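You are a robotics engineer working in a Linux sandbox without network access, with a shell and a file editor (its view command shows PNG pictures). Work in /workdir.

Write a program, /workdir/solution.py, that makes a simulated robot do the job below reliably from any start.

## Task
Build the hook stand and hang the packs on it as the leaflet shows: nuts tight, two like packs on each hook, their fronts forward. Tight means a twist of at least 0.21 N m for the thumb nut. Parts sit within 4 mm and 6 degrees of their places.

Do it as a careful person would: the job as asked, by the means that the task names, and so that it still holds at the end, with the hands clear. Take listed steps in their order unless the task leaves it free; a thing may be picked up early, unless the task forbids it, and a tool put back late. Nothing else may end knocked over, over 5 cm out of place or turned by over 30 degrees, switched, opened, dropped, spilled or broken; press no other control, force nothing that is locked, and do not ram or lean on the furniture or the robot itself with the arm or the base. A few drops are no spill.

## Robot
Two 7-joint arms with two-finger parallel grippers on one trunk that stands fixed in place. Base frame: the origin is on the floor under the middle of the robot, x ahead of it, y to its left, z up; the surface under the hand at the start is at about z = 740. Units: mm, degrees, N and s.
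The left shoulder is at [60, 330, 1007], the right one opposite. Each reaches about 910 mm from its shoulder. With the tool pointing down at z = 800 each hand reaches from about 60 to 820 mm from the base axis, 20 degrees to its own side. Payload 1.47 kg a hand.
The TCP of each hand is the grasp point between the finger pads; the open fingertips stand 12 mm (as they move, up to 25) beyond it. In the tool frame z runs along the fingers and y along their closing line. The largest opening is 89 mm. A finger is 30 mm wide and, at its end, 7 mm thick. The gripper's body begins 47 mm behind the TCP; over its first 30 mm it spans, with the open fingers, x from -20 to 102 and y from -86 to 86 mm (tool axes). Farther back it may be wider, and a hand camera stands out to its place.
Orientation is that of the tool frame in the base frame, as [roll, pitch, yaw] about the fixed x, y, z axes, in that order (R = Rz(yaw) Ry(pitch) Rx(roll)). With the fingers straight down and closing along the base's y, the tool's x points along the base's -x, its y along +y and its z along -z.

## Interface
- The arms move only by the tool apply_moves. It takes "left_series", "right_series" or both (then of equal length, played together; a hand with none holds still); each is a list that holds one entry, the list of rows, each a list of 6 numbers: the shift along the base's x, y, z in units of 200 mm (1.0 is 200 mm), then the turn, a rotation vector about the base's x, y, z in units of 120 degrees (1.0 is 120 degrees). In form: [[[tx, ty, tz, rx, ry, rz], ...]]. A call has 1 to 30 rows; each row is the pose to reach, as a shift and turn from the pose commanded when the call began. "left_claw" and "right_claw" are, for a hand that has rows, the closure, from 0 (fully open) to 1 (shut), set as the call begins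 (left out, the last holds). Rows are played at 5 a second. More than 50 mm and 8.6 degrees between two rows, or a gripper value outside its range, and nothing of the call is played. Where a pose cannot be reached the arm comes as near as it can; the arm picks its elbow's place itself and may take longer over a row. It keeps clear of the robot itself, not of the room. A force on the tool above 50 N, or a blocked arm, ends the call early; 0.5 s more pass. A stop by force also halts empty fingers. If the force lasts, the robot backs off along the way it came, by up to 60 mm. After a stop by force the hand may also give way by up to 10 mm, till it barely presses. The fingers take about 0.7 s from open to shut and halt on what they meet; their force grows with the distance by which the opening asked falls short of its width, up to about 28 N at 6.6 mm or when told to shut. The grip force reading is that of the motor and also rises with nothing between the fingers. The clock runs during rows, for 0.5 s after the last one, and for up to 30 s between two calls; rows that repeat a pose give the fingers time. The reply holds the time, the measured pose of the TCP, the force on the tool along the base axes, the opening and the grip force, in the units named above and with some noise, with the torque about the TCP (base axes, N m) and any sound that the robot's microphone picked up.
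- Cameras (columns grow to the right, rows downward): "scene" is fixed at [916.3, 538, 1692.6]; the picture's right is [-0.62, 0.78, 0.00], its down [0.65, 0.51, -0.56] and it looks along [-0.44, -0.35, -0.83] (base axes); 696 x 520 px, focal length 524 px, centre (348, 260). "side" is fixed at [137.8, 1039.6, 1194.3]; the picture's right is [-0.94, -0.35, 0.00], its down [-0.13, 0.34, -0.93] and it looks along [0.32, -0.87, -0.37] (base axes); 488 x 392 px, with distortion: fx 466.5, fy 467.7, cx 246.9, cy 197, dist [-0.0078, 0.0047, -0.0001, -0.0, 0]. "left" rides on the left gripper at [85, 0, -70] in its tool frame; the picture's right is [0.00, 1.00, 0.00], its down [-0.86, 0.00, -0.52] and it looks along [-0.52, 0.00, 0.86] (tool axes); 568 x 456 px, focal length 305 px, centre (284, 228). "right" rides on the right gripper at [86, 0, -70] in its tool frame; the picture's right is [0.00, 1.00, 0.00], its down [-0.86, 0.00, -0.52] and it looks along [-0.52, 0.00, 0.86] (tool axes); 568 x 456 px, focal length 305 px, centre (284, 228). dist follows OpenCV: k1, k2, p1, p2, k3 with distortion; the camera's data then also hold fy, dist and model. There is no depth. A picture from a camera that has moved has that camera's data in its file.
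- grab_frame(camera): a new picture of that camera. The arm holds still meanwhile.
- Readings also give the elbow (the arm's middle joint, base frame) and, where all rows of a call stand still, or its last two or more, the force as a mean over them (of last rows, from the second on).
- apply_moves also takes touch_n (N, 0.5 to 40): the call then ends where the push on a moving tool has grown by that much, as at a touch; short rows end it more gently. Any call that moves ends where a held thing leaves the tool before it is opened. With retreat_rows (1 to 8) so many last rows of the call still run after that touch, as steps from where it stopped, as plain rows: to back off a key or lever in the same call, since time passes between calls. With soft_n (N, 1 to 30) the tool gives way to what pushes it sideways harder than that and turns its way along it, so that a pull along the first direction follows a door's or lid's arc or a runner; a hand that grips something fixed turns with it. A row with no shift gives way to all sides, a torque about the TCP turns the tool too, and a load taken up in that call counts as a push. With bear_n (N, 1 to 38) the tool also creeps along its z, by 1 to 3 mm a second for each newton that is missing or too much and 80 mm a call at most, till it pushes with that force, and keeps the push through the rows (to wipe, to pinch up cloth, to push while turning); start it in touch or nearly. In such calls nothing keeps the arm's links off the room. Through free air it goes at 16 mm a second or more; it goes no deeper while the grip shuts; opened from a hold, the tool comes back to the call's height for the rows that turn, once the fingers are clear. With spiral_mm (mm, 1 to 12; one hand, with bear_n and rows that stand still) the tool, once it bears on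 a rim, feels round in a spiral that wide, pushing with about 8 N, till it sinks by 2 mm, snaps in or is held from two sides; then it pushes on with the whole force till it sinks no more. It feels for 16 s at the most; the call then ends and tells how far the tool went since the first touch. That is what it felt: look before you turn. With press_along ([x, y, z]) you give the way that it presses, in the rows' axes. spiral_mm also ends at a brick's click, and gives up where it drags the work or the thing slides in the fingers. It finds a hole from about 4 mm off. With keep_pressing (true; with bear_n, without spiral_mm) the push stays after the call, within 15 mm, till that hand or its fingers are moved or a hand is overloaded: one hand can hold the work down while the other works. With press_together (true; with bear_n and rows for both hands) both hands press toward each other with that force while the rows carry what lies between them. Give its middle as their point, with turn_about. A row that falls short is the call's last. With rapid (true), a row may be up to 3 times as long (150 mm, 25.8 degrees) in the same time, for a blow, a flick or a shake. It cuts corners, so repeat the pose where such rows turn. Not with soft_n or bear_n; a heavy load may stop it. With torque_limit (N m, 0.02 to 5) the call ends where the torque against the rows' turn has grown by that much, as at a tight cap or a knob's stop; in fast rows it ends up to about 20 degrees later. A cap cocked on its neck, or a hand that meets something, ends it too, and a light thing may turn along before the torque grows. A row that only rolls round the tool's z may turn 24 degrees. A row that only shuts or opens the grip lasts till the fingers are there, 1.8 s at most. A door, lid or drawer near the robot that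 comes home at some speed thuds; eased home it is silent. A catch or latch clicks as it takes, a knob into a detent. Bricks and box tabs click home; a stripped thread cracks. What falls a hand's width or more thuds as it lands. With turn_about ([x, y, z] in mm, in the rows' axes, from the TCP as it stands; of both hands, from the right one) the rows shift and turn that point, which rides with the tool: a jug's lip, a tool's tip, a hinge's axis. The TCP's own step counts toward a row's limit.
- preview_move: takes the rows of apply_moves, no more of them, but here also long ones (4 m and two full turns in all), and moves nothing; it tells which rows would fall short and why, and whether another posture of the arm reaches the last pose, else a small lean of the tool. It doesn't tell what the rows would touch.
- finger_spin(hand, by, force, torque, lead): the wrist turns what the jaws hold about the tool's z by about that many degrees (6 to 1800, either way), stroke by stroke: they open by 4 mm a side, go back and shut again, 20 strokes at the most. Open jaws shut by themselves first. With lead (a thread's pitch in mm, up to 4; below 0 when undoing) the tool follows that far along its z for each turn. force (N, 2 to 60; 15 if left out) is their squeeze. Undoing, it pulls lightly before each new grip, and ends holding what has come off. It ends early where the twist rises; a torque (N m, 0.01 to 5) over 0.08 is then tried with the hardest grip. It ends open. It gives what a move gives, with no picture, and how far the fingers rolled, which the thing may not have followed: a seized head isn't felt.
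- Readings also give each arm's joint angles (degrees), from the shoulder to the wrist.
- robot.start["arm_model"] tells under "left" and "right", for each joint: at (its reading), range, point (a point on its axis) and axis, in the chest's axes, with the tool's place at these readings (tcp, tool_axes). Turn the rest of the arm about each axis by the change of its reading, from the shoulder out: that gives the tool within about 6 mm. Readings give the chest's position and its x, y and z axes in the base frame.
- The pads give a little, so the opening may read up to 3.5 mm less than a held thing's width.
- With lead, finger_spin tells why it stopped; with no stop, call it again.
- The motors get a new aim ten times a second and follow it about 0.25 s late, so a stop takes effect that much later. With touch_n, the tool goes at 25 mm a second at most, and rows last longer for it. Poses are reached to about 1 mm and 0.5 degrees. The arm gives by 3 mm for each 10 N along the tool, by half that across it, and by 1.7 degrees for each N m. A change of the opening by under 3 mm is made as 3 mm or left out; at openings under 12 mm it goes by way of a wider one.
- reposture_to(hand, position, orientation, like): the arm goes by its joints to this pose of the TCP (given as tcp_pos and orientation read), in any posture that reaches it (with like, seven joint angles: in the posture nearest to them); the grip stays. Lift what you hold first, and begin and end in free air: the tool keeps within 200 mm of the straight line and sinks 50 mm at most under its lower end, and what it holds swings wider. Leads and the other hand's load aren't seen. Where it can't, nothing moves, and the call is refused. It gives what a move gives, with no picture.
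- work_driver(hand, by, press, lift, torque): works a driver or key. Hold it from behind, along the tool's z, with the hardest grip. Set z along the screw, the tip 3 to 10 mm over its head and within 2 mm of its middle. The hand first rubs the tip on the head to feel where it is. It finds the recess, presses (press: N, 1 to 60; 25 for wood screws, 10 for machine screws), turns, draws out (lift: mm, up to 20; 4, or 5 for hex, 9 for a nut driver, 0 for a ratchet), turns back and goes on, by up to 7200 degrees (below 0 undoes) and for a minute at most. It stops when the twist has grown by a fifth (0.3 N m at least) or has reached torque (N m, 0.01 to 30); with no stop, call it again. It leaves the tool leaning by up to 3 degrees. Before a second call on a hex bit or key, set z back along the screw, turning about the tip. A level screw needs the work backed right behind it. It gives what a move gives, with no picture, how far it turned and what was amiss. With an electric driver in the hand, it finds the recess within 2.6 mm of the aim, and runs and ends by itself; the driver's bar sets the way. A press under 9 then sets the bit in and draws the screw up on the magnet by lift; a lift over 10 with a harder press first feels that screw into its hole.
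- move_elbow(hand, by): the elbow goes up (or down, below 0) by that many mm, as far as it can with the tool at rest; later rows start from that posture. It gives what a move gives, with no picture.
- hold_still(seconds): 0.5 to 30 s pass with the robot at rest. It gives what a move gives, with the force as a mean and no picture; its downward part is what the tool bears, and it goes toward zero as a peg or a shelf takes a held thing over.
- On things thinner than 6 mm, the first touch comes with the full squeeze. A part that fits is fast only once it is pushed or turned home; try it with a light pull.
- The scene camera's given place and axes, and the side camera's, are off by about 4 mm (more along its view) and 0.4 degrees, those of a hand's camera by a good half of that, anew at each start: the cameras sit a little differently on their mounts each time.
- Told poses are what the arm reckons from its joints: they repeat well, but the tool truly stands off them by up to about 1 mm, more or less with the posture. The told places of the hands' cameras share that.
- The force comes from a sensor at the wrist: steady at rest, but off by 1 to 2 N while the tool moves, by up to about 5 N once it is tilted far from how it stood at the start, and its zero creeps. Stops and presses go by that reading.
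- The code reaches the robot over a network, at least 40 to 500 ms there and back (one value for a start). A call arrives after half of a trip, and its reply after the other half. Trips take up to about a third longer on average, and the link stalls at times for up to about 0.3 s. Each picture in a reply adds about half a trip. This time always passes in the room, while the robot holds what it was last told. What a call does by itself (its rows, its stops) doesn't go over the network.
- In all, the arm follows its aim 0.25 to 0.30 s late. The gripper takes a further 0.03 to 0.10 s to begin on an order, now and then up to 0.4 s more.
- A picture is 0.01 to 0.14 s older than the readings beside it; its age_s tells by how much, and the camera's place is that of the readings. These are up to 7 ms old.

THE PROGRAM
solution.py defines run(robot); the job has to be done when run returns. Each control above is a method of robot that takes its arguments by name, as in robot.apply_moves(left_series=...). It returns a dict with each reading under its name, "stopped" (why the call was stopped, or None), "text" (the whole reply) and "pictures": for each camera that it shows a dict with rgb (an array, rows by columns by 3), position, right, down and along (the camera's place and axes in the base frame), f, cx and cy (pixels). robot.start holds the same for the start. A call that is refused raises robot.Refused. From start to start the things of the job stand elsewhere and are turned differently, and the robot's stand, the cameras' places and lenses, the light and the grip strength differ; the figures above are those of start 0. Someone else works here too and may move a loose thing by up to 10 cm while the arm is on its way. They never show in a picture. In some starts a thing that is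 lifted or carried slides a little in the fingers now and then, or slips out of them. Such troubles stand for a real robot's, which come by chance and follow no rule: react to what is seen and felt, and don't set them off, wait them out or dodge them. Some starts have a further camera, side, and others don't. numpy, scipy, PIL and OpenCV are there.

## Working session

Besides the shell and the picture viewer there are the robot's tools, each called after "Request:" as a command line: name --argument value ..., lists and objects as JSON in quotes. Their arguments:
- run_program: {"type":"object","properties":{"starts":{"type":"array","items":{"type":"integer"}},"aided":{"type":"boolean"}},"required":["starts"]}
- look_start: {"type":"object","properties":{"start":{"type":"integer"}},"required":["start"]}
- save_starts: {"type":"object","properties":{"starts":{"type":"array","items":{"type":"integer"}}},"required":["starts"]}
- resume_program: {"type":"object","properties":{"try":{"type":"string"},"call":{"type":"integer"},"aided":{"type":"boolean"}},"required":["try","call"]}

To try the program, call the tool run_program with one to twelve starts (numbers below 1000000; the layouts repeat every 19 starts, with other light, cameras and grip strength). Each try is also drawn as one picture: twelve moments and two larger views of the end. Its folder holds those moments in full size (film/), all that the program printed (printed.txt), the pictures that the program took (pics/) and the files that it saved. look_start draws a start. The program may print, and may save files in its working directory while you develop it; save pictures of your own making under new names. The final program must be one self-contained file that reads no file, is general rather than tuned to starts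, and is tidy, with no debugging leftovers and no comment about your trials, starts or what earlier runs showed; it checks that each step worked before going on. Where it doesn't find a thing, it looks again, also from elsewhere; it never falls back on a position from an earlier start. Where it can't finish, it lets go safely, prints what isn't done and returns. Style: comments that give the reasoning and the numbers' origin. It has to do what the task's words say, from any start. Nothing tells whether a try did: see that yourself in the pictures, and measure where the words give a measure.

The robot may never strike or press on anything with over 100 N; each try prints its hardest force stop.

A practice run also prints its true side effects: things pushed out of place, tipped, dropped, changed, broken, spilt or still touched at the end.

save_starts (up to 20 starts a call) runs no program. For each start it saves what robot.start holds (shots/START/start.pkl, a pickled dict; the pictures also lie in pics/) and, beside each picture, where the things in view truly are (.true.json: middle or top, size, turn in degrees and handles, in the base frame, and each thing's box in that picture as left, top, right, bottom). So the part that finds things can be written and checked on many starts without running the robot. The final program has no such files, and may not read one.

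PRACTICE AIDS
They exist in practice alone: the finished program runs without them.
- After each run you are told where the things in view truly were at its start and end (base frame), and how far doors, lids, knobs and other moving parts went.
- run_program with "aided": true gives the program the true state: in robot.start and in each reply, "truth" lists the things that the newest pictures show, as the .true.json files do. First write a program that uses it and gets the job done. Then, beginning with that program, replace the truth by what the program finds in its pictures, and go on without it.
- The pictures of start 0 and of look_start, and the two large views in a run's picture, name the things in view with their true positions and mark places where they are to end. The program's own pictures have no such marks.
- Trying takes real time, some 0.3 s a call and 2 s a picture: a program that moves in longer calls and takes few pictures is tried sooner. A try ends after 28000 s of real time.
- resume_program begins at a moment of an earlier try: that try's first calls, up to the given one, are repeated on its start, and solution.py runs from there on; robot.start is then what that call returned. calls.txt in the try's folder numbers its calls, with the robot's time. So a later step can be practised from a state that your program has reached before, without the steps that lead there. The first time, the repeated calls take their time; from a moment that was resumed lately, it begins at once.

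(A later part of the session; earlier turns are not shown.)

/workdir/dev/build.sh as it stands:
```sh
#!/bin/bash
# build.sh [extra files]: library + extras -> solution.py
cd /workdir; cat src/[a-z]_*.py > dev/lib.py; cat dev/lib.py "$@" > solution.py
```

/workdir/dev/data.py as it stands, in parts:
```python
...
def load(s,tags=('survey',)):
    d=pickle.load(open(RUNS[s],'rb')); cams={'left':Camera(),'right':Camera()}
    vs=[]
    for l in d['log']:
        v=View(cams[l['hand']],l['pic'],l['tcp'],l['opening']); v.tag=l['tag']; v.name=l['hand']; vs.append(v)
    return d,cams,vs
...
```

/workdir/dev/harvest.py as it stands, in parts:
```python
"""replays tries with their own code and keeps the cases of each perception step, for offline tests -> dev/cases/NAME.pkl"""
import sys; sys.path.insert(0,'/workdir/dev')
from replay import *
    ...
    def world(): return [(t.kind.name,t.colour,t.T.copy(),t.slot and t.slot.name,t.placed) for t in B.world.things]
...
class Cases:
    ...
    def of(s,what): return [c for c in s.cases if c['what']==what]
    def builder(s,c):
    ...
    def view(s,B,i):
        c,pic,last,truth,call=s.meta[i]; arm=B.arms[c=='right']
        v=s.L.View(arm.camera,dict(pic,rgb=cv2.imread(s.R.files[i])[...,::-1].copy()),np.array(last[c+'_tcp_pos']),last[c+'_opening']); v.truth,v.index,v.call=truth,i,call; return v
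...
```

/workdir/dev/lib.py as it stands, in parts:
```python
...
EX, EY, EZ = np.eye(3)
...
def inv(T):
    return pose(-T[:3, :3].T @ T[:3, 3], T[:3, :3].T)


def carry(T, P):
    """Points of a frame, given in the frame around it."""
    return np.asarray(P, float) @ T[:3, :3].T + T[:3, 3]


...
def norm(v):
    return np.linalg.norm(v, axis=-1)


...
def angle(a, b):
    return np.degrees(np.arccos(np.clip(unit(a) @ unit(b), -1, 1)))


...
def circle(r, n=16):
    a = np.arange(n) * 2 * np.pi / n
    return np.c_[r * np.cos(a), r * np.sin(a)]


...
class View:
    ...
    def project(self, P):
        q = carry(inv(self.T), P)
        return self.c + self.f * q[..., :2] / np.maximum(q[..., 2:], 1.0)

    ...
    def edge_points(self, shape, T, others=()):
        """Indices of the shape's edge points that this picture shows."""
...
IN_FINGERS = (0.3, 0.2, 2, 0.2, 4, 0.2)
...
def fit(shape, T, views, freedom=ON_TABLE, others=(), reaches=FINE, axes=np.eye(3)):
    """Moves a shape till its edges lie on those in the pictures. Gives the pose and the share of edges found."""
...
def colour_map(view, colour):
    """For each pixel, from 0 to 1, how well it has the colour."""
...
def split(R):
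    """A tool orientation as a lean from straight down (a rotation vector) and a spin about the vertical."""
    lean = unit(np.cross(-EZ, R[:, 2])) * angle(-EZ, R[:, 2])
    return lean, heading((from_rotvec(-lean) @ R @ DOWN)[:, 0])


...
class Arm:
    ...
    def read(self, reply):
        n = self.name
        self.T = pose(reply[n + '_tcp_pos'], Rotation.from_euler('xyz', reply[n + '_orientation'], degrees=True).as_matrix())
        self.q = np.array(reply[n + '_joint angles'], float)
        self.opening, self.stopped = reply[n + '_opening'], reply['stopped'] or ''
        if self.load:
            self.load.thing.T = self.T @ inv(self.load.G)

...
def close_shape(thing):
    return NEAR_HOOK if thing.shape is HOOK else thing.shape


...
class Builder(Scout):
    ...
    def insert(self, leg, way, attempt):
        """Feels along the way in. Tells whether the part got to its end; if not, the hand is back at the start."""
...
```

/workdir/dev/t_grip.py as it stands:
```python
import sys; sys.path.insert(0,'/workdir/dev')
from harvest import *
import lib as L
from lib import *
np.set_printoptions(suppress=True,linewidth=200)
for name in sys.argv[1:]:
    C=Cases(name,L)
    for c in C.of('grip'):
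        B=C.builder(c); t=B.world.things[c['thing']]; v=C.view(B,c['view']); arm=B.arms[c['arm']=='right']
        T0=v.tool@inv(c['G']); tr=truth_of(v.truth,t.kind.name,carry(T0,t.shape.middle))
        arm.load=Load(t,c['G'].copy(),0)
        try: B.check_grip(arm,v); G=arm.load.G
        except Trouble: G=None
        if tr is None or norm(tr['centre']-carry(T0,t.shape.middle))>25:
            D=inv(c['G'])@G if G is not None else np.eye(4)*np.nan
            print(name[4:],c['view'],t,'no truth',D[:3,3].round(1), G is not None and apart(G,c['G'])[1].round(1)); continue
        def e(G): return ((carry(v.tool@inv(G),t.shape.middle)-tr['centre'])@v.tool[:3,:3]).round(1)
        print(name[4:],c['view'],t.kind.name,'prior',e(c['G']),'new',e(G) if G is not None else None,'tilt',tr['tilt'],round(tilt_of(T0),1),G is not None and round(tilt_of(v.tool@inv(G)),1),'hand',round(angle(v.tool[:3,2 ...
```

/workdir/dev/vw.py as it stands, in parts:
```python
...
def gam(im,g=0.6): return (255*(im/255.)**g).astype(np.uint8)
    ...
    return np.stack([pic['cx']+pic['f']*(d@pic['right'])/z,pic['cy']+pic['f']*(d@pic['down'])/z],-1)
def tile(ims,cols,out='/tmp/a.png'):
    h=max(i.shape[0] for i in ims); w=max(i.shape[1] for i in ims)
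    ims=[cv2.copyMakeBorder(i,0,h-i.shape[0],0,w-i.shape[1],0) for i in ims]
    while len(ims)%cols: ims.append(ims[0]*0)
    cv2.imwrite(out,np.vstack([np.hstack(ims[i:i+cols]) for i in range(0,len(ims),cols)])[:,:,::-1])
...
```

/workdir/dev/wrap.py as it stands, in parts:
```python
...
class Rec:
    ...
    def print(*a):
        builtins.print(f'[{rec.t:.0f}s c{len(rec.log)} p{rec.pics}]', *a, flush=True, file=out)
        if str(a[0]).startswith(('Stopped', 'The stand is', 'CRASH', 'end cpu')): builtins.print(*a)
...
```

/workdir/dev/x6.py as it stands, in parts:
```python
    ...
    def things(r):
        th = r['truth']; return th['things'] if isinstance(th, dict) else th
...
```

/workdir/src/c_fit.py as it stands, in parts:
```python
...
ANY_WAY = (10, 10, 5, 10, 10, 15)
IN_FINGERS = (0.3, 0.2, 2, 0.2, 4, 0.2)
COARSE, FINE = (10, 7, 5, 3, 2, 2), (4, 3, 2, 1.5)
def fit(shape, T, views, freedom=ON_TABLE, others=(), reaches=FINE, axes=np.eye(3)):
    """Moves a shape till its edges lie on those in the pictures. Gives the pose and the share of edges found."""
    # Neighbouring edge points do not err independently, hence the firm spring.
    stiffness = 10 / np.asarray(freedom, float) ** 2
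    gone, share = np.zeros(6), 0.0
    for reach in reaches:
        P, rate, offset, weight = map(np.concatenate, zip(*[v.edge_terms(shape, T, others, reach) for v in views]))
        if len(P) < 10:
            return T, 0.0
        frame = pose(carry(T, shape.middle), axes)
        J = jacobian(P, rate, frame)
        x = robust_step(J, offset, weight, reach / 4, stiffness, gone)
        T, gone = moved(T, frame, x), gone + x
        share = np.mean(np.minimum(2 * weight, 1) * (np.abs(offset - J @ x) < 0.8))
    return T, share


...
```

```bash
cd /workdir && cat dev/vw.py dev/data.py | head -60; cat > /tmp/d2.py <<'E'
import sys; sys.path.insert(0,'/workdir/dev')
from harvest import *
import lib as L
from lib import *
from vw import *
ims=[]
for name,vi in (('013_start1',87),('013_start12',104),('013_start12',94),('013_start0',157)):
    C=Cases(name,L); c=[c for c in C.of('grip') if c['view']==vi][0]
    B=C.builder(c); t=B.world.things[c['thing']]; v=C.view(B,vi); T=v.tool@inv(c['G']); sh=close_shape(t)
    im=cv2.resize((255*(v.rgb/255)**.6).astype(np.uint8),None,fx=2,fy=2,interpolation=cv2.INTER_CUBIC)
    for p in v.project(carry(T,sh.P[v.edge_points(sh,T)])): cv2.circle(im,(int(2*p[0]+1),int(2*p[1]+1)),1,(255,0,0),-1)
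    ims.append(im[250:850,270:870]); print(c['G'].round(2), fit(sh,T,[v],IN_FINGERS)[1])
cv2.imwrite('/tmp/a.png',np.vstack([np.hstack(ims[:2]),np.hstack(ims[2:])])[...,::-1])
E
python /tmp/d2.py
```

```text
import cv2,numpy as np,pickle
def gam(im,g=0.6): return (255*(im/255.)**g).astype(np.uint8)
def proj(pic,P):
    d=np.asarray(P,float)-pic['position']; z=d@pic['along']
    return np.stack([pic['cx']+pic['f']*(d@pic['right'])/z,pic['cy']+pic['f']*(d@pic['down'])/z],-1)
def tile(ims,cols,out='/tmp/a.png'):
    h=max(i.shape[0] for i in ims); w=max(i.shape[1] for i in ims)
    ims=[cv2.copyMakeBorder(i,0,h-i.shape[0],0,w-i.shape[1],0) for i in ims]
    while len(ims)%cols: ims.append(ims[0]*0)
    cv2.imwrite(out,np.vstack([np.hstack(ims[i:i+cols]) for i in range(0,len(ims),cols)])[:,:,::-1])
def crop(pic,c,half,sc,label='',g=0.55,rot=True):
    u,v=c
    M=np.array([[sc,0,-sc*(u-half)],[0,sc,-sc*(v-half)]],float)
    im=cv2.warpAffine(gam(pic['rgb'],g),M,(int(2*half*sc),int(2*half*sc)),flags=cv2.INTER_CUBIC)
    if rot: im=im[::-1,::-1].copy()
    cv2.putText(im,label,(4,16),0,.5,(255,255,0),1)
    return im
import sys,pickle,glob,os
sys.path.insert(0,'/workdir/dev')
from lib import *
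import lib
from vw import gam,tile
RUNS={int(f.split('start')[1].split('/')[0]):f for f in glob.glob('/workdir/runs/00[89]_start*/survey.pkl')}
def load(s,tags=('survey',)):
    d=pickle.load(open(RUNS[s],'rb')); cams={'left':Camera(),'right':Camera()}
    vs=[]
    for l in d['log']:
        v=View(cams[l['hand']],l['pic'],l['tcp'],l['opening']); v.tag=l['tag']; v.name=l['hand']; vs.append(v)
    return d,cams,vs
def truthT(t):
    h=t['size'][2]
    T=flat_pose(t['centre'][0],t['centre'][1],t['foot_top_z'][0],t['yaw'])
    return T@pose((0,36,0)) if 'saddle' in t['name'] else T
def calib(d,cams,vs):
    B=truthT([t for t in d['truth'] if 'base' in t['name']][0])
    out={}
    for n in cams:
        out[n]=calibrate(cams[n],[v for v in vs if v.name==n and v.tag!='odd' and len(v.edge_points(BASE,B))>80],B)
    return out
def ortho(vs,z,x0=150,x1=1150,y0=-850,y1=750,step=2.):
    X,Y=np.meshgrid(np.arange(x1,x0,-step),np.arange(y1,y0,-step),indexing='ij'); P=np.stack([X,Y,np.full_like(X,z)],-1)
    st=[]
    for v in vs:
        uv=v.project(P); im=sample(v.rgb,uv).astype(np.float32)
        ok=((uv>3)&(uv<v.size-3)).all(-1)&((uv[...,1]<265)|((abs(uv[...,0]-284)<105)&(uv[...,1]<430)))
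        im[~ok]=np.nan; st.append(im)
    import warnings; warnings.simplefilter('ignore')
    return np.nan_to_num(np.nanmedian(st,0)).astype(np.uint8)
def overlay(v,items,half=None,c=None,sc=2,label='',g=.6):
    im=gam(v.rgb,g); H,W=im.shape[:2]
    if half is None: M=np.array([[sc,0,(sc-1)/2],[0,sc,(sc-1)/2]],float); size=(int(W*sc),int(H*sc))
    else:
        u=v.project(np.asarray(c,float)); M=np.array([[sc,0,-sc*(u[0]-half)],[0,sc,-sc*(u[1]-half)]],float); size=(int(2*half*sc),)*2
    im=cv2.warpAffine(im,M,size,flags=cv2.INTER_CUBIC)
    for shape,T in items:
        i=v.edge_points(shape,T)
        for p in v.project(carry(T,shape.P[i]))@M[:,:2].T+M[:,2]:
            cv2.circle(im,(int(round(p[0]*16)),int(round(p[1]*16))),10,(255,0,0),-1,cv2.LINE_AA,4)
    cv2.putText(im,label,(4,16),0,.5,(255,255,0),1)
    return im
[[-0.   -1.   -0.    0.27]
 [-0.92  0.    0.38 -8.72]
 [-0.38  0.   -0.92 39.39]
 [ 0.    0.    0.    1.  ]] 0.17611694
[[ 1.   -0.    0.    0.09]
 [-0.   -1.    0.    0.26]
 [ 0.   -0.   -1.   37.63]
 [ 0.    0.    0.    1.  ]] 0.08868402
[[-0.97 -0.   -0.26  3.86]
 [-0.    1.    0.    0.1 ]
 [ 0.26  0.   -0.97 36.94]
 [ 0.    0.    0.    1.  ]] 0.3042724
[[ 0.    1.   -0.    0.1 ]
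 [ 1.   -0.    0.   -5.28]
 [ 0.   -0.   -1.   81.65]
 [ 0.    0.    0.    1.  ]] 0.47608775
```

View /tmp/a.png

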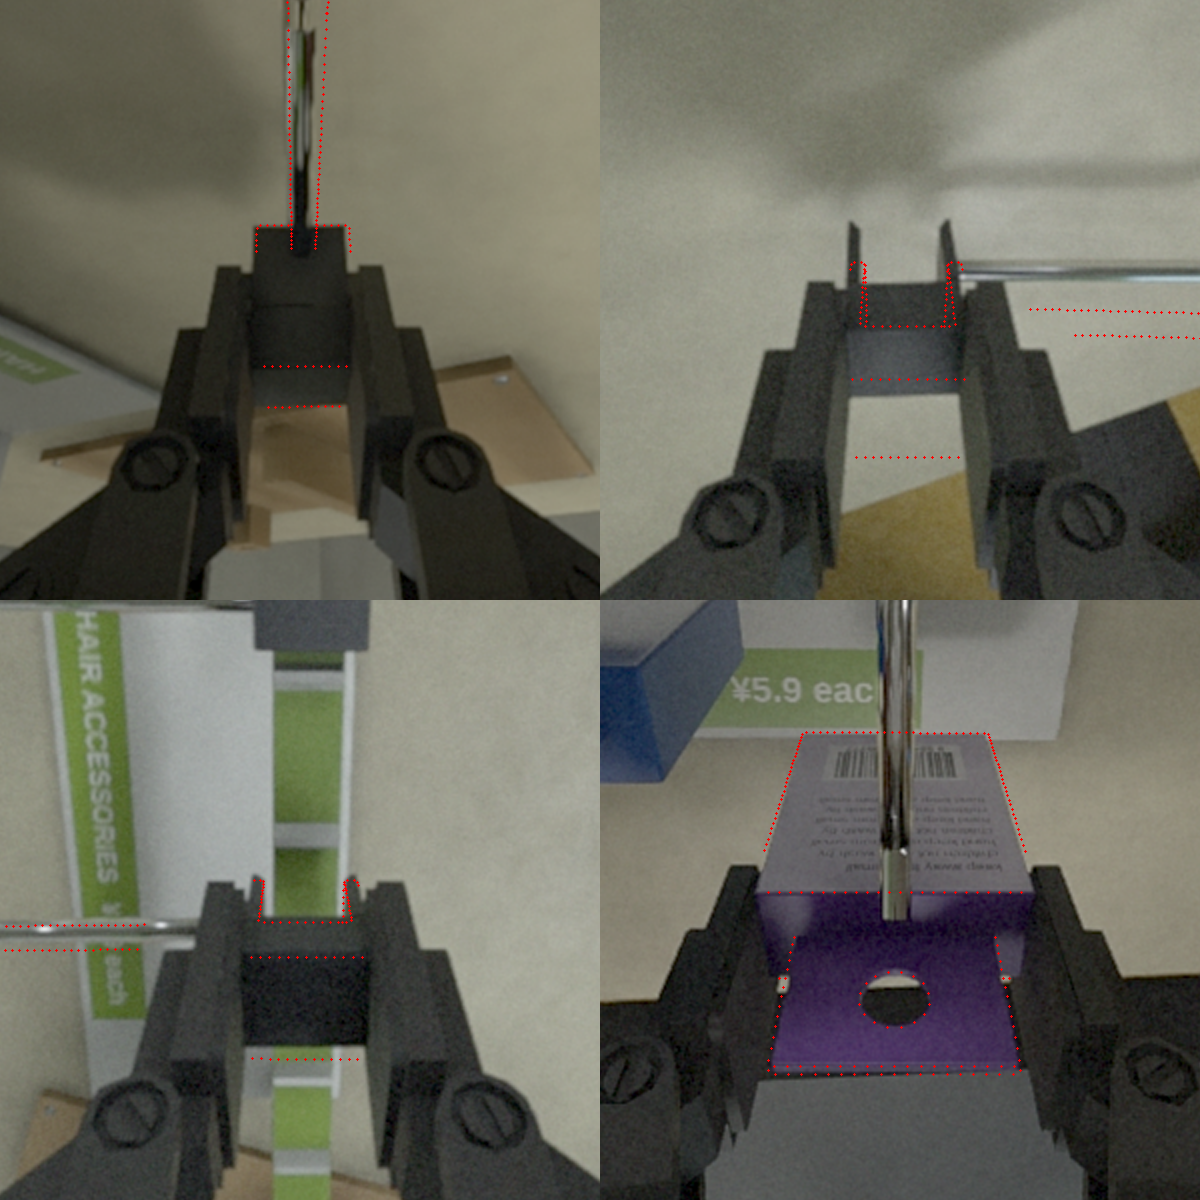

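```bash
cd /workdir && python - <<'E'
p='/workdir/src/c_fit.py'; s=open(p).read()
s=s.replace("IN_FINGERS = (0.3, 0.2, 2, 0.2, 4, 0.2)","IN_FINGERS = (0.3, 0.4, 2, 0.4, 4, 0.6)")
s=s.replace("""        share = np.mean(np.minimum(2 * weight, 1) * (np.abs(offset - J @ x) < 0.8))
    return T, share
""","""        # Edges are found to 0.8 px, and the shapes are true to 0.4 mm.
        share = np.mean(np.minimum(2 * weight, 1) * (np.abs(offset - J @ x) < np.maximum(0.8, 0.4 * norm(rate))))
    return T, share
""")
open(p,'w').write(s)
p='/workdir/dev/t_grip.py'; s=open(p).read()
s=s.replace("'hand',round(angle(v.tool[:3,2],-EZ)))","'hand',round(angle(v.tool[:3,2],-EZ)),'share',G is not None and fit(close_shape(t),v.tool@inv(G),[v],(.01,)*6,reaches=(1.5,))[1].round(2))")
open(p,'w').write(s)
E
bash dev/build.sh dev/wrap.py; (python dev/t_grip.py 013_start0 013_start1 013_start14 013_start6 > /tmp/g1.txt & python dev/t_grip.py 013_start12 013_start9 013_start5 013_start8 > /tmp/g2.txt; wait); cat /tmp/g1.txt /tmp/g2.txt | sed 's/start//' | grep "hook\|pack"
```

```text
0 71 hook prior [-0.3 -1.   0.3] new [-0.4 -1.  -0.1] tilt 0 0.2 1.2 hand 0 share 0.84
0 77 hook prior [1.  0.7 0.5] new [ 1.   0.8 -0.4] tilt 0 0.2 0.1 hand 0 share 0.64
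0 83 hook prior [0.  1.3 0.7] new [-0.   1.3  0.7] tilt 0 0.2 0.7 hand 8 share 0.74
0 87 hook prior [0.7 1.  1.1] new [0.1 0.9 1.7] tilt 91 90.0 90.0 hand 37 share 0.46
0 91 hook prior [ 0.8  0.5 -0.7] new [-1.3  0.7  0.6] tilt 4 0.1 2.8 hand 60 share 0.7
0 95 hook prior [ 0.1 -0.7  0.2] new [ 0.  -0.8  0.1] tilt 0 0.2 0.9 hand 0 share 0.68
0 101 pack prior [ 1.6 -0.7 -4.7] new [-1.5 -0.8  1.2] tilt 0 0.2 1.3 hand 15 share 0.63
0 107 pack prior [-0.1  0.   0.3] new [-0.2  0.1  1.4] tilt 0 0.1 1.5 hand 0 share 0.63
0 113 pack prior [ 0.4 -1.1  1.4] new [ 0.4 -1.1  1.5] tilt 0 0.1 1.3 hand 0 share 0.64
0 119 pack prior [-1.4  0.3  0.8] new [-1.5  0.3  0.4] tilt 1 0.2 0.7 hand 7 share 0.72
0 130 pack prior [-0.2 -0.1  0.2] new [-0.2 -0.1  0.5] tilt 0 0.2 0.7 hand 0 share 0.58
0 138 pack prior [ 0.4  0.4 -0.4] new [ 0.4  0.4 -1. ] tilt 0 0.1 0.1 hand 0 share 0.54
0 146 pack prior [-0.3 -0.3 -0. ] new [-0.4 -0.2 -0.1] tilt 0 0.1 0.3 hand 0 share 0.67
0 157 pack prior [ 0.3 -0.2 -0. ] new [-1.2 -0.3  0.3] tilt 0 0.1 2.3 hand 0 share 0.72
1 63 hook prior [ 0.6 -1.4  0.1] new [ 0.6 -1.4  0.5] tilt 0 0.1 1.2 hand 0 share 0.71
1 69 hook prior [-0.4  1.2 -0.5] new [-0.4  1.1  0.3] tilt 0 0.1 0.5 hand 0 share 0.52
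1 75 hook prior [0.6 0.8 0.4] new [0.6 0.7 1.3] tilt 0 0.3 1.5 hand 0 share 0.62
1 87 hook prior [-0.5  0.3  0.3] new [-0.7  0.  -0.2] tilt 0 0.0 0.5 hand 22 share 0.46
1 91 hook prior [-0.3 -0.9  0.7] new [-0.5 -1.   1.5] tilt 0 0.2 0.3 hand 15 share 0.45
1 99 pack prior [-0.6 -1.5  0.6] new [-0.6 -1.7  0.8] tilt 0 0.2 0.6 hand 0 share 0.71
12 74 hook prior [ 0.3  0.6 -2. ] new [0.2 0.7 0.7] tilt 0 0.1 0.8 hand 0 share 0.81
12 94 hook prior [ 0.3  0.3 -1.2] new [-1.4  0.3  2.7] tilt 1 0.2 0.8 hand 15 share 0.66
12 104 hook prior [ -0.5  -0.7 -13.8] new [ 0.7 -1.1  0.6] tilt 6 0.2 10.2 hand 0 share 0.45
12 108 hook prior [ 0.7  0.1 -0.1] new [ 0.7  0.2 -0.2] tilt 0 0.3 0.8 hand 8 share 0.54
9 75 hook prior [-2.1 -0.9 -0.5] new [-2.1 -1.1 -0.4] tilt 0 0.1 0.3 hand 0 share 0.75
9 81 hook prior [ 0.3  1.3 -3.6] new [ 0.3  1.2 -0.3] tilt 1 0.4 0.3 hand 0 share 0.74
9 87 hook prior [-1.6 -1.2 -0.1] new [-1.6 -1.1 -0.2] tilt 0 0.1 1.2 hand 0 share 0.69
5 61 hook prior [-0.2  1.4  0.5] new [-0.2  1.4  0.6] tilt 0 0.3 1.0 hand 0 share 0.46
5 67 hook prior [-0.9 -0.6  2. ] new [-0.9 -0.5  1. ] tilt 2 0.3 0.5 hand 0 share 0.54
5 81 hook prior [-0.9  0.8 -0.2] new [-0.8  0.8  0.1] tilt 0 0.1 1.3 hand 8 share 0.61
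8 61 hook prior [-0.3 -0.7  1.1] new [-0.3 -0.6  0.8] tilt 1 0.1 1.5 hand 0 share 0.84
8 67 hook prior [-0.6  0.2  0.5] new [-0.6  0.1  0.6] tilt 0 0.3 0.5 hand 0 share 0.66
```

```bash
cd /workdir && cat dev/x6.py; for s in 2 5 15 16 18 35; do echo "== $s"; cat runs/015_start$s/printed.txt | cut -c1-200 | head -14; done
```

```text
def run(robot):
    B = Builder(robot); B.wake(); arm = B.arms[0]
    def things(r):
        th = r['truth']; return th['things'] if isinstance(th, dict) else th
    th = things(robot.start)
    c = np.mean([t['centre'] for t in th if 'post' in t['name']], 0); Bd = flat_pose(c[0], c[1], 740, -90)
    B.world.things.append(Thing(KINDS['board'], 'wood', Bd))
    out = open('log.txt', 'w'); np.set_printoptions(suppress=True)
    k = int(abs(robot.start['pictures']['scene']['position'][0] * 10 + robot.start['pictures']['scene']['position'][2] * 70))
    def go(poses, T, A, tag, **o):
        rows = [np.r_[(P[:3, 3] - arm.aim[:3, 3]) / 200, rotvec(P[:3, :3] @ arm.aim[:3, :3].T) / 120].tolist() for P in poses]
        r = robot.apply_moves(left_series=[rows], **o); arm.read(r); arm.aim = arm.T if arm.stopped else poses[-1]
        F = np.array(r['left_wrist_force']) @ T[:3, :3]
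        print(' ', tag, 'F', F.round(1), 'at', ((arm.T[:3, 3] - A[:3, 3]) @ T[:3, :3]).round(1), 'want', ((poses[-1][:3, 3] - A[:3, 3]) @ T[:3, :3]).round(1), arm.opening, arm.stopped[20:110], r.get('sound') or '', file=out, flush=True)
        return norm(F)
    for t in th:
        if 'saddle' not in t['name'] or t['tilt'] > 20: continue
        T = flat_pose(t['centre'][0], t['centre'][1], t['foot_top_z'][0], t['yaw']) @ pose((0, 36, 0))
        w = carry(inv(Bd) @ T, np.linspace(WIRE[0], WIRE[2], 70))
        inside = BOARD.solids[1].distance(w) < 2.5
        if not inside.any(): continue
        k += 1; span = np.flatnonzero(inside)[[0, -1]] + 11; near = span[0] < 30
        s = 5 if near else k % 5
        print('strategy', s, 'inside from', span, 'heading', round(yaw_of(inv(Bd) @ T)), file=out)
        tools = [T @ pose((0, 4 * near, 38), turn(EZ, a + 90 * near) @ DOWN) for a in (0, 180)]
        tool = min((X for X in tools if arm.joints.solve(X) is not None), key=lambda X: abs(arm.joints.solve(X)[6]))
        B.go(arm, backed(tool, 150), 39); arm.move(backed(tool, 30)); arm.move(tool, pace=5, touch_n=5); arm.grip(11)
        A = arm.aim; fw = -T[:3, 1]
        at = lambda up, f, pitch=0: shifted(turned(A, turn(T[:3, 0], pitch), carry(T, (0, -np.mean(span), 7.5))), up * EZ + f * fw)
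        if s == 0: go([at(40, 0)] * 3, T, A, 'vertical')
        if s == 1: go([at(38, 22)] * 3, T, A, 'diagonal')
        if s == 2: go([at(60, 10)] * 3, T, A, 'rapid', rapid=True)
        if s == 3:
            for up in range(10, 42, 2):
                if go([at(up, 0)] * 2, T, A, 'slow') > 42 or arm.stopped: break
        if s == 4:
            go(line([A, at(7, 0), at(7, 0, 16)], 4, 4), T, A, 'tilt')
            f = span[0] - 27
            go(line([arm.aim, at(7, f / 2, 16)], 4, 4), T, A, 'in'); go(line([arm.aim, at(7, f, 16)], 4, 4), T, A, 'in')
            go([at(7, f, 8)], T, A, 'flatter')
            go([at(40, f - 22, 8)] * 3, T, A, 'out')
        if s == 5:
            go(line([A, at(5, 0), at(5, 0, 7)], 4, 4), T, A, 'tilt')
            go([at(40, -22, 7)] * 3, T, A, 'out')
        free = go([arm.aim] * 2, T, A, 'rest') < 3
        if free: go(line([arm.aim, shifted(arm.aim, 20 * EZ)], 4), T, A, 'lift', touch_n=6)
        r = robot.grab_frame(camera='left')
        h = min((u for u in things(r) if 'saddle' in u['name']), key=lambda u: norm(u['centre'] - carry(arm.T @ inv(A) @ T, (0, -36, 16))))
        print('  hook', h['centre'], h['yaw'], h['tilt'], 'expected', carry(arm.T @ inv(A) @ T, (0, -36, 16)).round(), round(t['yaw']), file=out, flush=True)
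        if free and arm.opening > 17:
            arm.move(shifted(arm.aim, 130 * EZ)); B.go(arm, pose((330, 480 - 70 * (k % 2), 800), arm.aim[:3, :3]))
        arm.grip(39); arm.move(backed(arm.aim, 150))
== 2
== 5
== 15
== 16
== 18
== 35
```

```bash
cd /workdir && for s in 2 21 5 24 43 62 15 34 53 16 35 18; do echo "== $s"; cat runs/015_start$s/log.txt | cut -c1-150 | grep -v "slow" | head -14; done
```

```text
== 2
strategy 2 inside from [41 66] heading -40
  rapid F [ 0.2  0.1 -0.3] at [-0.5 -9.8 59.9] want [ -0. -10.  60.] 23.2  
  rest F [ 0.1 -0.2 -0.4] at [-0.5 -9.9 59.8] want [ -0. -10.  60.] 23.2  
  lift F [ 0.3 -0.2 -0.3] at [ -1.2 -10.   80.2] want [ -0. -10.  80.] 23.2  
  hook [478.0, 186.0, 845.0] -129.0 1 expected [477. 185. 844.] -130
== 21
strategy 3 inside from [41 66] heading -40
  rest F [  7.    3.6 -43.4] at [  3.6 -11.8  11.7] want [ 0.  0. 36.] 25.1  
  hook [465.0, 174.0, 780.0] -115.0 15 expected [469. 178. 777.] -130
== 5
strategy 2 inside from [47 68] heading -25
  rapid F [ 0.   0.  -0.2] at [-1.1 -9.6 60. ] want [ -0. -10.  60.] 22.8  
  rest F [ 0.  -0.1 -0.1] at [-1.  -9.8 59.9] want [ -0. -10.  60.] 22.8  
  lift F [-0.2 -0.1 -0.4] at [ -0.8 -10.1  80.1] want [ -0. -10.  80.] 22.8  
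  hook [431.0, 408.0, 844.0] -115.0 1 expected [431. 408. 844.] -115
strategy 3 inside from [49 69] heading -167
  rest F [ 0.2  0.1 -0.3] at [ 0.3 -0.  39.7] want [ 0.  0. 40.] 23.2  
  lift F [ 0.4  0.1 -0.1] at [-0.2 -0.1 59.8] want [ 0.  0. 60.] 23.2  
  hook [397.0, 304.0, 825.0] 103.0 2 expected [397. 303. 824.] 103
== 24
strategy 1 inside from [47 68] heading -25
  diagonal F [-0.1  0.   0.2] at [ -0.7 -21.7  37.9] want [ -0. -22.  38.] 22.7  
  rest F [ 0.  -0.1  0.1] at [ -0.6 -21.6  37.7] want [ -0. -22.  38.] 22.7  
  lift F [0.1 0.3 0.2] at [ -0.  -21.8  57.3] want [ -0. -22.  58.] 22.7  
  hook [420.0, 413.0, 822.0] -115.0 0 expected [420. 412. 821.] -115
strategy 2 inside from [49 69] heading -167
  rapid F [ 0.2 -0.1 -0.2] at [  0.3 -10.2  59.9] want [ -0. -10.  60.] 22.7  
  rest F [ 0.1 -0.1 -0.2] at [  0.3 -10.2  59.9] want [ -0. -10.  60.] 22.7  
  lift F [ 0.2 -0.  -0.1] at [  0.1 -10.1  80.4] want [ -0. -10.  80.] 22.7  
  hook [406.0, 305.0, 841.0] 103.0 0 expected [407. 305. 844.] 103
== 43
strategy 1 inside from [47 68] heading -25
  diagonal F [-0.1 -0.2  0.2] at [  0.3 -22.1  37.9] want [ -0. -22.  38.] 22.8  
  rest F [ 0.  -0.3  0.3] at [  0.2 -22.1  37.9] want [ -0. -22.  38.] 22.8  
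  lift F [ 0.1 -0.  -0.2] at [  0.4 -21.8  57.9] want [ -0. -22.  58.] 22.8  
  hook [420.0, 413.0, 822.0] -115.0 0 expected [420. 412. 822.] -115
strategy 2 inside from [49 69] heading -167
  rapid F [-0.1  0.1 -0.2] at [ -0.1 -10.   59.8] want [ -0. -10.  60.] 23.2  
  rest F [ 0.1  0.1 -0.2] at [ -0.2 -10.   59.8] want [ -0. -10.  60.] 23.2  
  lift F [-0.  -0.2 -0.1] at [  0.  -10.1  80.3] want [ -0. -10.  80.] 23.2  
  hook [406.0, 306.0, 844.0] 103.0 1 expected [407. 305. 844.] 103
== 62
strategy 0 inside from [47 68] heading -25
  vertical F [ 0.4  0.2 -0.1] at [ 0.3  0.5 40.4] want [ 0.  0. 40.] 22.7  
  rest F [ 0.2  0.2 -0.2] at [ 0.4  0.3 40.1] want [ 0.  0. 40.] 22.7  
  lift F [ 0.6  0.3 -0.2] at [-0.6  0.1 60.5] want [ 0.  0. 60.] 22.7  
  hook [440.0, 403.0, 825.0] -114.0 1 expected [440. 403. 825.] -115
strategy 1 inside from [49 69] heading -167
  diagonal F [-0.6  0.2 -0.3] at [ -1.6 -16.3  23.3] want [  0. -22.  38.] 22.7 ft hand): the force on the tool passed its limit at 50 N (the readings
  rest F [-0.7  0.3 -0.1] at [ -1.5 -16.2  23.2] want [ -1.6 -16.3  23.3] 22.7  
  lift F [ 0.1  0.1 -0.7] at [ -1.8 -15.8  43. ] want [ -1.6 -16.3  43.3] 22.7  
  hook [413.0, 306.0, 808.0] 103.0 2 expected [413. 305. 808.] 103
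== 15
strategy 3 inside from [46 68] heading -30
  rest F [-0.4 -0.1  0.3] at [ 0.2 -0.2 40.3] want [ 0.  0. 40.] 23.8  
  lift F [-0.2 -0.6  0.1] at [ 0.8 -0.2 60.1] want [ 0.  0. 60.] 23.8  
  hook [439.0, 141.0, 820.0] -116.0 45 expected [438. 140. 824.] -120
== 34
strategy 4 inside from [46 68] heading -30
  tilt F [-0.2  0.4 -0.3] at [ -0.1 -10.4  21.7] want [  0.  -10.6  21.5] 22.9  
  in F [-0.4 -0.2 -0.1] at [  0.4 -19.9  21.6] want [  0.  -20.1  21.5] 22.9  
  in F [-4.  13.6 -0.7] at [ -3.4 -22.4  26.9] want [ -0.  -29.6  21.5] 22.9  
  flatter F [-4.1  8.9 -2.2] at [ -3.3 -19.1  17.6] want [  0.  -23.8  14.6] 23.5  
  out F [-0.2 -0.  -0.2] at [ 0.  -1.8 48.1] want [ 0.  -1.8 47.6] 22.9  
  rest F [-0.2  0.1 -0.1] at [ 0.1 -1.8 48.1] want [ 0.  -1.8 47.6] 22.9  
  lift F [ 0.3 -0.1 -0.1] at [-0.3 -1.9 68. ] want [ 0.  -1.8 67.6] 22.9  
  hook [442.0, 143.0, 821.0] -120.0 8 expected [441. 140. 827.] -120
== 53
strategy 4 inside from [46 68] heading -30
  tilt F [ 0.3  0.1 -0.4] at [ -0.1 -10.5  21.8] want [  0.  -10.6  21.5] 22.9  
  in F [-0.8  2.   0.2] at [ -1.1 -19.1  22.2] want [  0.  -20.1  21.5] 22.9  
  in F [-5.1 14.8 -1.7] at [ -3.5 -22.2  26.5] want [ -0.  -29.6  21.5] 23.1  
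  flatter F [-1.3  6.5  4.4] at [ -4.1 -18.7  17.8] want [  0.  -23.8  14.6] 23.7  
  out F [ 0.  -0.1 -0.1] at [-0.5 -2.2 48.1] want [ 0.  -1.8 47.6] 23.1  
  rest F [-0.1 -0.  -0.3] at [-0.4 -2.1 48.2] want [ 0.  -1.8 47.6] 23.1  
  lift F [-0.1 -0.2 -0.3] at [-0.6 -1.6 67.5] want [ 0.  -1.8 67.6] 23.1  
  hook [442.0, 143.0, 825.0] -120.0 8 expected [441. 140. 827.] -120
== 16
strategy 5 inside from [15 34] heading 177
  tilt F [ 0.6 -0.7 -0.1] at [ 0.8 -3.9  8.5] want [ 0.  -3.9  8.2] 20.0  
  out F [-1.6 11.9 -4.2] at [-1.2 25.7 37.5] want [-0.  18.1 43.2] 20.0  
  rest F [ 0.5 -0.2  0. ] at [ 0.4 17.7 43.2] want [-0.  18.1 43.2] 20.0  
  lift F [ 0.4 -0.5 -0.3] at [ 0.1 18.1 63.3] want [-0.  18.1 63.2] 20.0  
  hook [453.0, 313.0, 815.0] 87.0 7 expected [460. 312. 823.] 87
== 35
strategy 5 inside from [15 34] heading 177
  tilt F [ 0.1  0.  -0.4] at [ 0.7 -3.7  8. ] want [ 0.  -3.9  8.2] 20.0  
  out F [ -1.4   2.9 -16.8] at [-0.5 24.6 37.6] want [-0.  18.1 43.2] 20.0  
  rest F [ 0.  -0.2 -0.2] at [ 0.5 19.7 42. ] want [-0.  18.1 43.2] 20.0  
  lift F [ 0.1  0.2 -0.3] at [ 0.2 18.3 62.6] want [-0.  18.1 63.2] 20.0  
  hook [451.0, 313.0, 813.0] 87.0 7 expected [460. 313. 822.] 87
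== 18
strategy 3 inside from [46 66] heading -168
  rest F [-0.2 -0.1 -0.7] at [-0.2 -0.3 39.5] want [ 0.  0. 40.] 23.2  
  lift F [-0.3 -0.  -0.9] at [-0.  -0.  59.8] want [ 0.  0. 60.] 23.2  
  hook [450.0, 274.0, 826.0] 102.0 2 expected [450. 274. 824.] 102
```

```bash
cd /workdir && cat > /tmp/d3.py <<'E'
import pickle,glob,numpy as np
for f in sorted(glob.glob('runs/013_start*/rec.pkl')):
    d=pickle.load(open(f,'rb')); L=d['log']; print(f)
    for i,(n,k,r) in enumerate(L):
        if n=='finger_spin':
            h=k['hand']; p=L[i-1][2]
            txt=[l for l in r['text'].split('\n') if 'roll' in l or 'turn' in l]
            print('  ',i,h,'z',round(p[h+'_tcp_pos'][2],1),'->',round(r[h+'_tcp_pos'][2],1),'open',p[h+'_opening'],r[h+'_opening'],'dt',round(r['t']-p['t']),(r['stopped'] or '')[:60], '|', ' '.join(txt)[-150:] if 'start0' in f else '')
E
python /tmp/d3.py; python - <<'E'
import pickle
d=pickle.load(open('/workdir/runs/013_start0/rec.pkl','rb'))
print([r['text'] for n,k,r in d['log'] if n=='finger_spin'][2])
E
```

```text
runs/013_start0/rec.pkl
   135 left z 934.6 -> 931.6 open 27.7 41.7 dt 63  | fingers rolled: 1070.0
   136 left z 931.6 -> 929.7 open 41.7 41.7 dt 62  | fingers rolled: 900.0
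   137 left z 929.7 -> 929.4 open 41.7 41.7 dt 34 the twist at the wrist rose to the torque asked for | fingers rolled: 195.0
   177 left z 935.9 -> 933.6 open 26.9 41.0 dt 64  | fingers rolled: 1060.0
   178 left z 933.6 -> 933.0 open 41.0 41.0 dt 61  | fingers rolled: 900.0
   179 left z 933.0 -> 933.3 open 41.0 41.0 dt 33 the twist at the wrist rose to the torque asked for | fingers rolled: 204.0
runs/013_start1/rec.pkl
   135 left z 934.8 -> 932.9 open 27.2 40.8 dt 63  | 
   136 left z 932.9 -> 930.7 open 40.8 40.8 dt 61  | 
   137 left z 930.7 -> 930.6 open 40.8 40.8 dt 33 the twist at the wrist rose to the torque asked for | 
   165 right z 928.5 -> 925.7 open 27.5 41.5 dt 65  | 
   166 right z 925.7 -> 922.8 open 41.5 40.8 dt 62  | 
   167 right z 922.8 -> 922.4 open 40.8 40.8 dt 33 the twist at the wrist rose to the torque asked for | 
runs/013_start12/rec.pkl
   167 right z 930.4 -> 927.2 open 27.2 40.8 dt 65  | 
   168 right z 927.2 -> 927.5 open 40.8 40.8 dt 61  | 
   169 right z 927.5 -> 927.8 open 40.8 40.8 dt 32 the twist at the wrist rose to the torque asked for | 
   195 left z 929.8 -> 926.3 open 28.0 42.4 dt 65  | 
   196 left z 926.3 -> 924.1 open 42.4 40.8 dt 60  | 
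   197 left z 924.1 -> 923.0 open 40.8 40.8 dt 34 the twist at the wrist rose to the torque asked for | 
runs/013_start14/rec.pkl
runs/013_start5/rec.pkl
   136 left z 930.2 -> 927.2 open 26.8 40.8 dt 63  | 
   137 left z 927.2 -> 925.1 open 40.8 40.5 dt 60  | 
   138 left z 925.1 -> 924.7 open 40.5 40.8 dt 34 the twist at the wrist rose to the torque asked for | 
   157 left z 935.4 -> 932.3 open 28.0 42.0 dt 63  | 
   158 left z 932.3 -> 931.4 open 42.0 41.5 dt 60  | 
   159 left z 931.4 -> 931.0 open 41.5 41.5 dt 34 the twist at the wrist rose to the torque asked for | 
runs/013_start6/rec.pkl
   150 left z 935.0 -> 931.9 open 26.8 40.8 dt 63  | 
   151 left z 931.9 -> 931.1 open 40.8 40.8 dt 61  | 
   152 left z 931.1 -> 931.0 open 40.8 41.2 dt 33 the twist at the wrist rose to the torque asked for | 
runs/013_start8/rec.pkl
   135 left z 935.0 -> 932.5 open 26.9 40.8 dt 62  | 
   136 left z 932.5 -> 929.3 open 40.8 40.8 dt 70  | 
   137 left z 929.3 -> 929.6 open 40.8 40.8 dt 22 the twist at the wrist rose to the torque asked for | 
   156 left z 929.3 -> 928.9 open 26.9 40.0 dt 61  | 
   157 left z 928.9 -> 928.7 open 40.0 40.8 dt 60  | 
   158 left z 928.7 -> 929.0 open 40.8 40.8 dt 33 the twist at the wrist rose to the torque asked for | 
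runs/013_start9/rec.pkl
   168 right z 935.3 -> 933.7 open 27.3 41.2 dt 63  | 
   169 right z 933.7 -> 933.6 open 41.2 41.2 dt 62  | 
   170 right z 933.6 -> 933.2 open 41.2 40.3 dt 43 the twist at the wrist rose to the torque asked for | 
   209 left z 931.2 -> 928.5 open 26.7 41.2 dt 66  | 
   210 left z 928.5 -> 927.1 open 41.2 41.2 dt 59  | 
   211 left z 927.1 -> 927.6 open 41.2 41.2 dt 33 the twist at the wrist rose to the torque asked for | 
t: 441.1
left_tcp_pos: [503.4, 182.9, 929.4]
left_orientation: [178.9, -0.4, -31.4]
left_wrist_force: [0.1, -0.1, 0.3]
left_mean force: [0.06, -0.23, 0.4]
left_wrist_torque: [0.02, 0.03, 0.0]
left_opening: 41.7
left_grasp_force: 0.0
left_joint angles: [10.1, 1.8, 7.8, 121.4, 1.1, 56.7, -14.0]
left_elbow: [119.1, 312.0, 1297.8]
right_tcp_pos: [300.3, -560.2, 1080.0]
right_orientation: [-179.9, 0.1, 80.1]
right_wrist_force: [0.0, -0.3, -0.3]
right_mean force: [0.05, -0.37, -0.26]
right_wrist_torque: [0.04, 0.0, 0.0]
right_opening: 88.9
right_grasp_force: 0.0
right_joint angles: [-142.6, 56.9, 133.3, 121.4, -38.6, 102.0, -82.2]
right_elbow: [-96.1, -496.8, 1196.9]
chest position: [0.2, 0.1, 1007.1]
chest axes: [[1.0, 0.0, 0.0], [0.0, 1.0, 0.0], [0.0, 0.0, 1.0]]
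fingers rolled: 195.0
strokes: 4
stopped: the twist at the wrist rose to the torque asked for
```

```bash
cd /workdir && cat > /tmp/d4.py <<'E'
import sys; sys.path.insert(0,'/workdir/dev')
from harvest import *
import lib as L
from lib import *
from vw import *
C=Cases('013_start14',L)
print([(c['call'],c['views']) for c in C.of('stock')])
c=C.of('stock')[1]; B=C.builder(c)
ims=[]
for i in (37,38,39,40,41,42):
    v=C.view(B,i); m=colour_map(v,'grey')
    ims+= [cv2.resize(gam(v.rgb),None,fx=.7,fy=.7),cv2.resize(np.uint8(np.dstack([m]*3)*255),None,fx=.7,fy=.7)]
print([t for t in v.truth if 'post' in t['name']])
tile(ims,4)
E
python /tmp/d4.py
```

```text
[(46, [0, 1, 2, 3, 4, 5, 6, 7, 8, 9, 10, 11, 12, 13, 14, 15, 16, 17, 18, 19]), (99, [37, 38, 39]), (105, [40, 41, 42]), (142, [43, 44, 45, 46, 47, 48, 49, 50, 51, 52, 53, 54, 55, 56, 57, 58, 59, 60]), (185, [61, 62, 63, 64, 65, 66, 67, 68, 69, 70, 71, 72, 73, 74, 75, 76, 77, 78, 79, 80]), (226, [81, 82, 83, 84, 85, 86, 87, 88, 89, 90, 91, 92, 93, 94, 95, 96, 97, 98]), (260, [99, 100, 101, 102, 103, 104, 105, 106, 107, 108, 109, 110, 111, 112, 113, 114]), (297, [115, 116, 117, 118, 119, 120, 121, 122, 123, 124, 125, 126, 127, 128, 129, 130]), (340, [131, 132, 133, 134, 135, 136, 137, 138, 139, 140, 141, 142, 143, 144, 145, 146, 147, 148, 149, 150])]
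[{'name': 'square post', 'centre': [487.0, 123.0, 826.0], 'size': [16.0, 16.0, 159.0], 'yaw': -90.0, 'tilt': 0, 'foot_top_z': [747.0, 906.0]}, {'name': 'square post', 'centre': [571.0, 199.0, 827.0], 'size': [16.0, 16.0, 159.0], 'yaw': -108.0, 'tilt': 0, 'foot_top_z': [748.0, 907.0]}]
```

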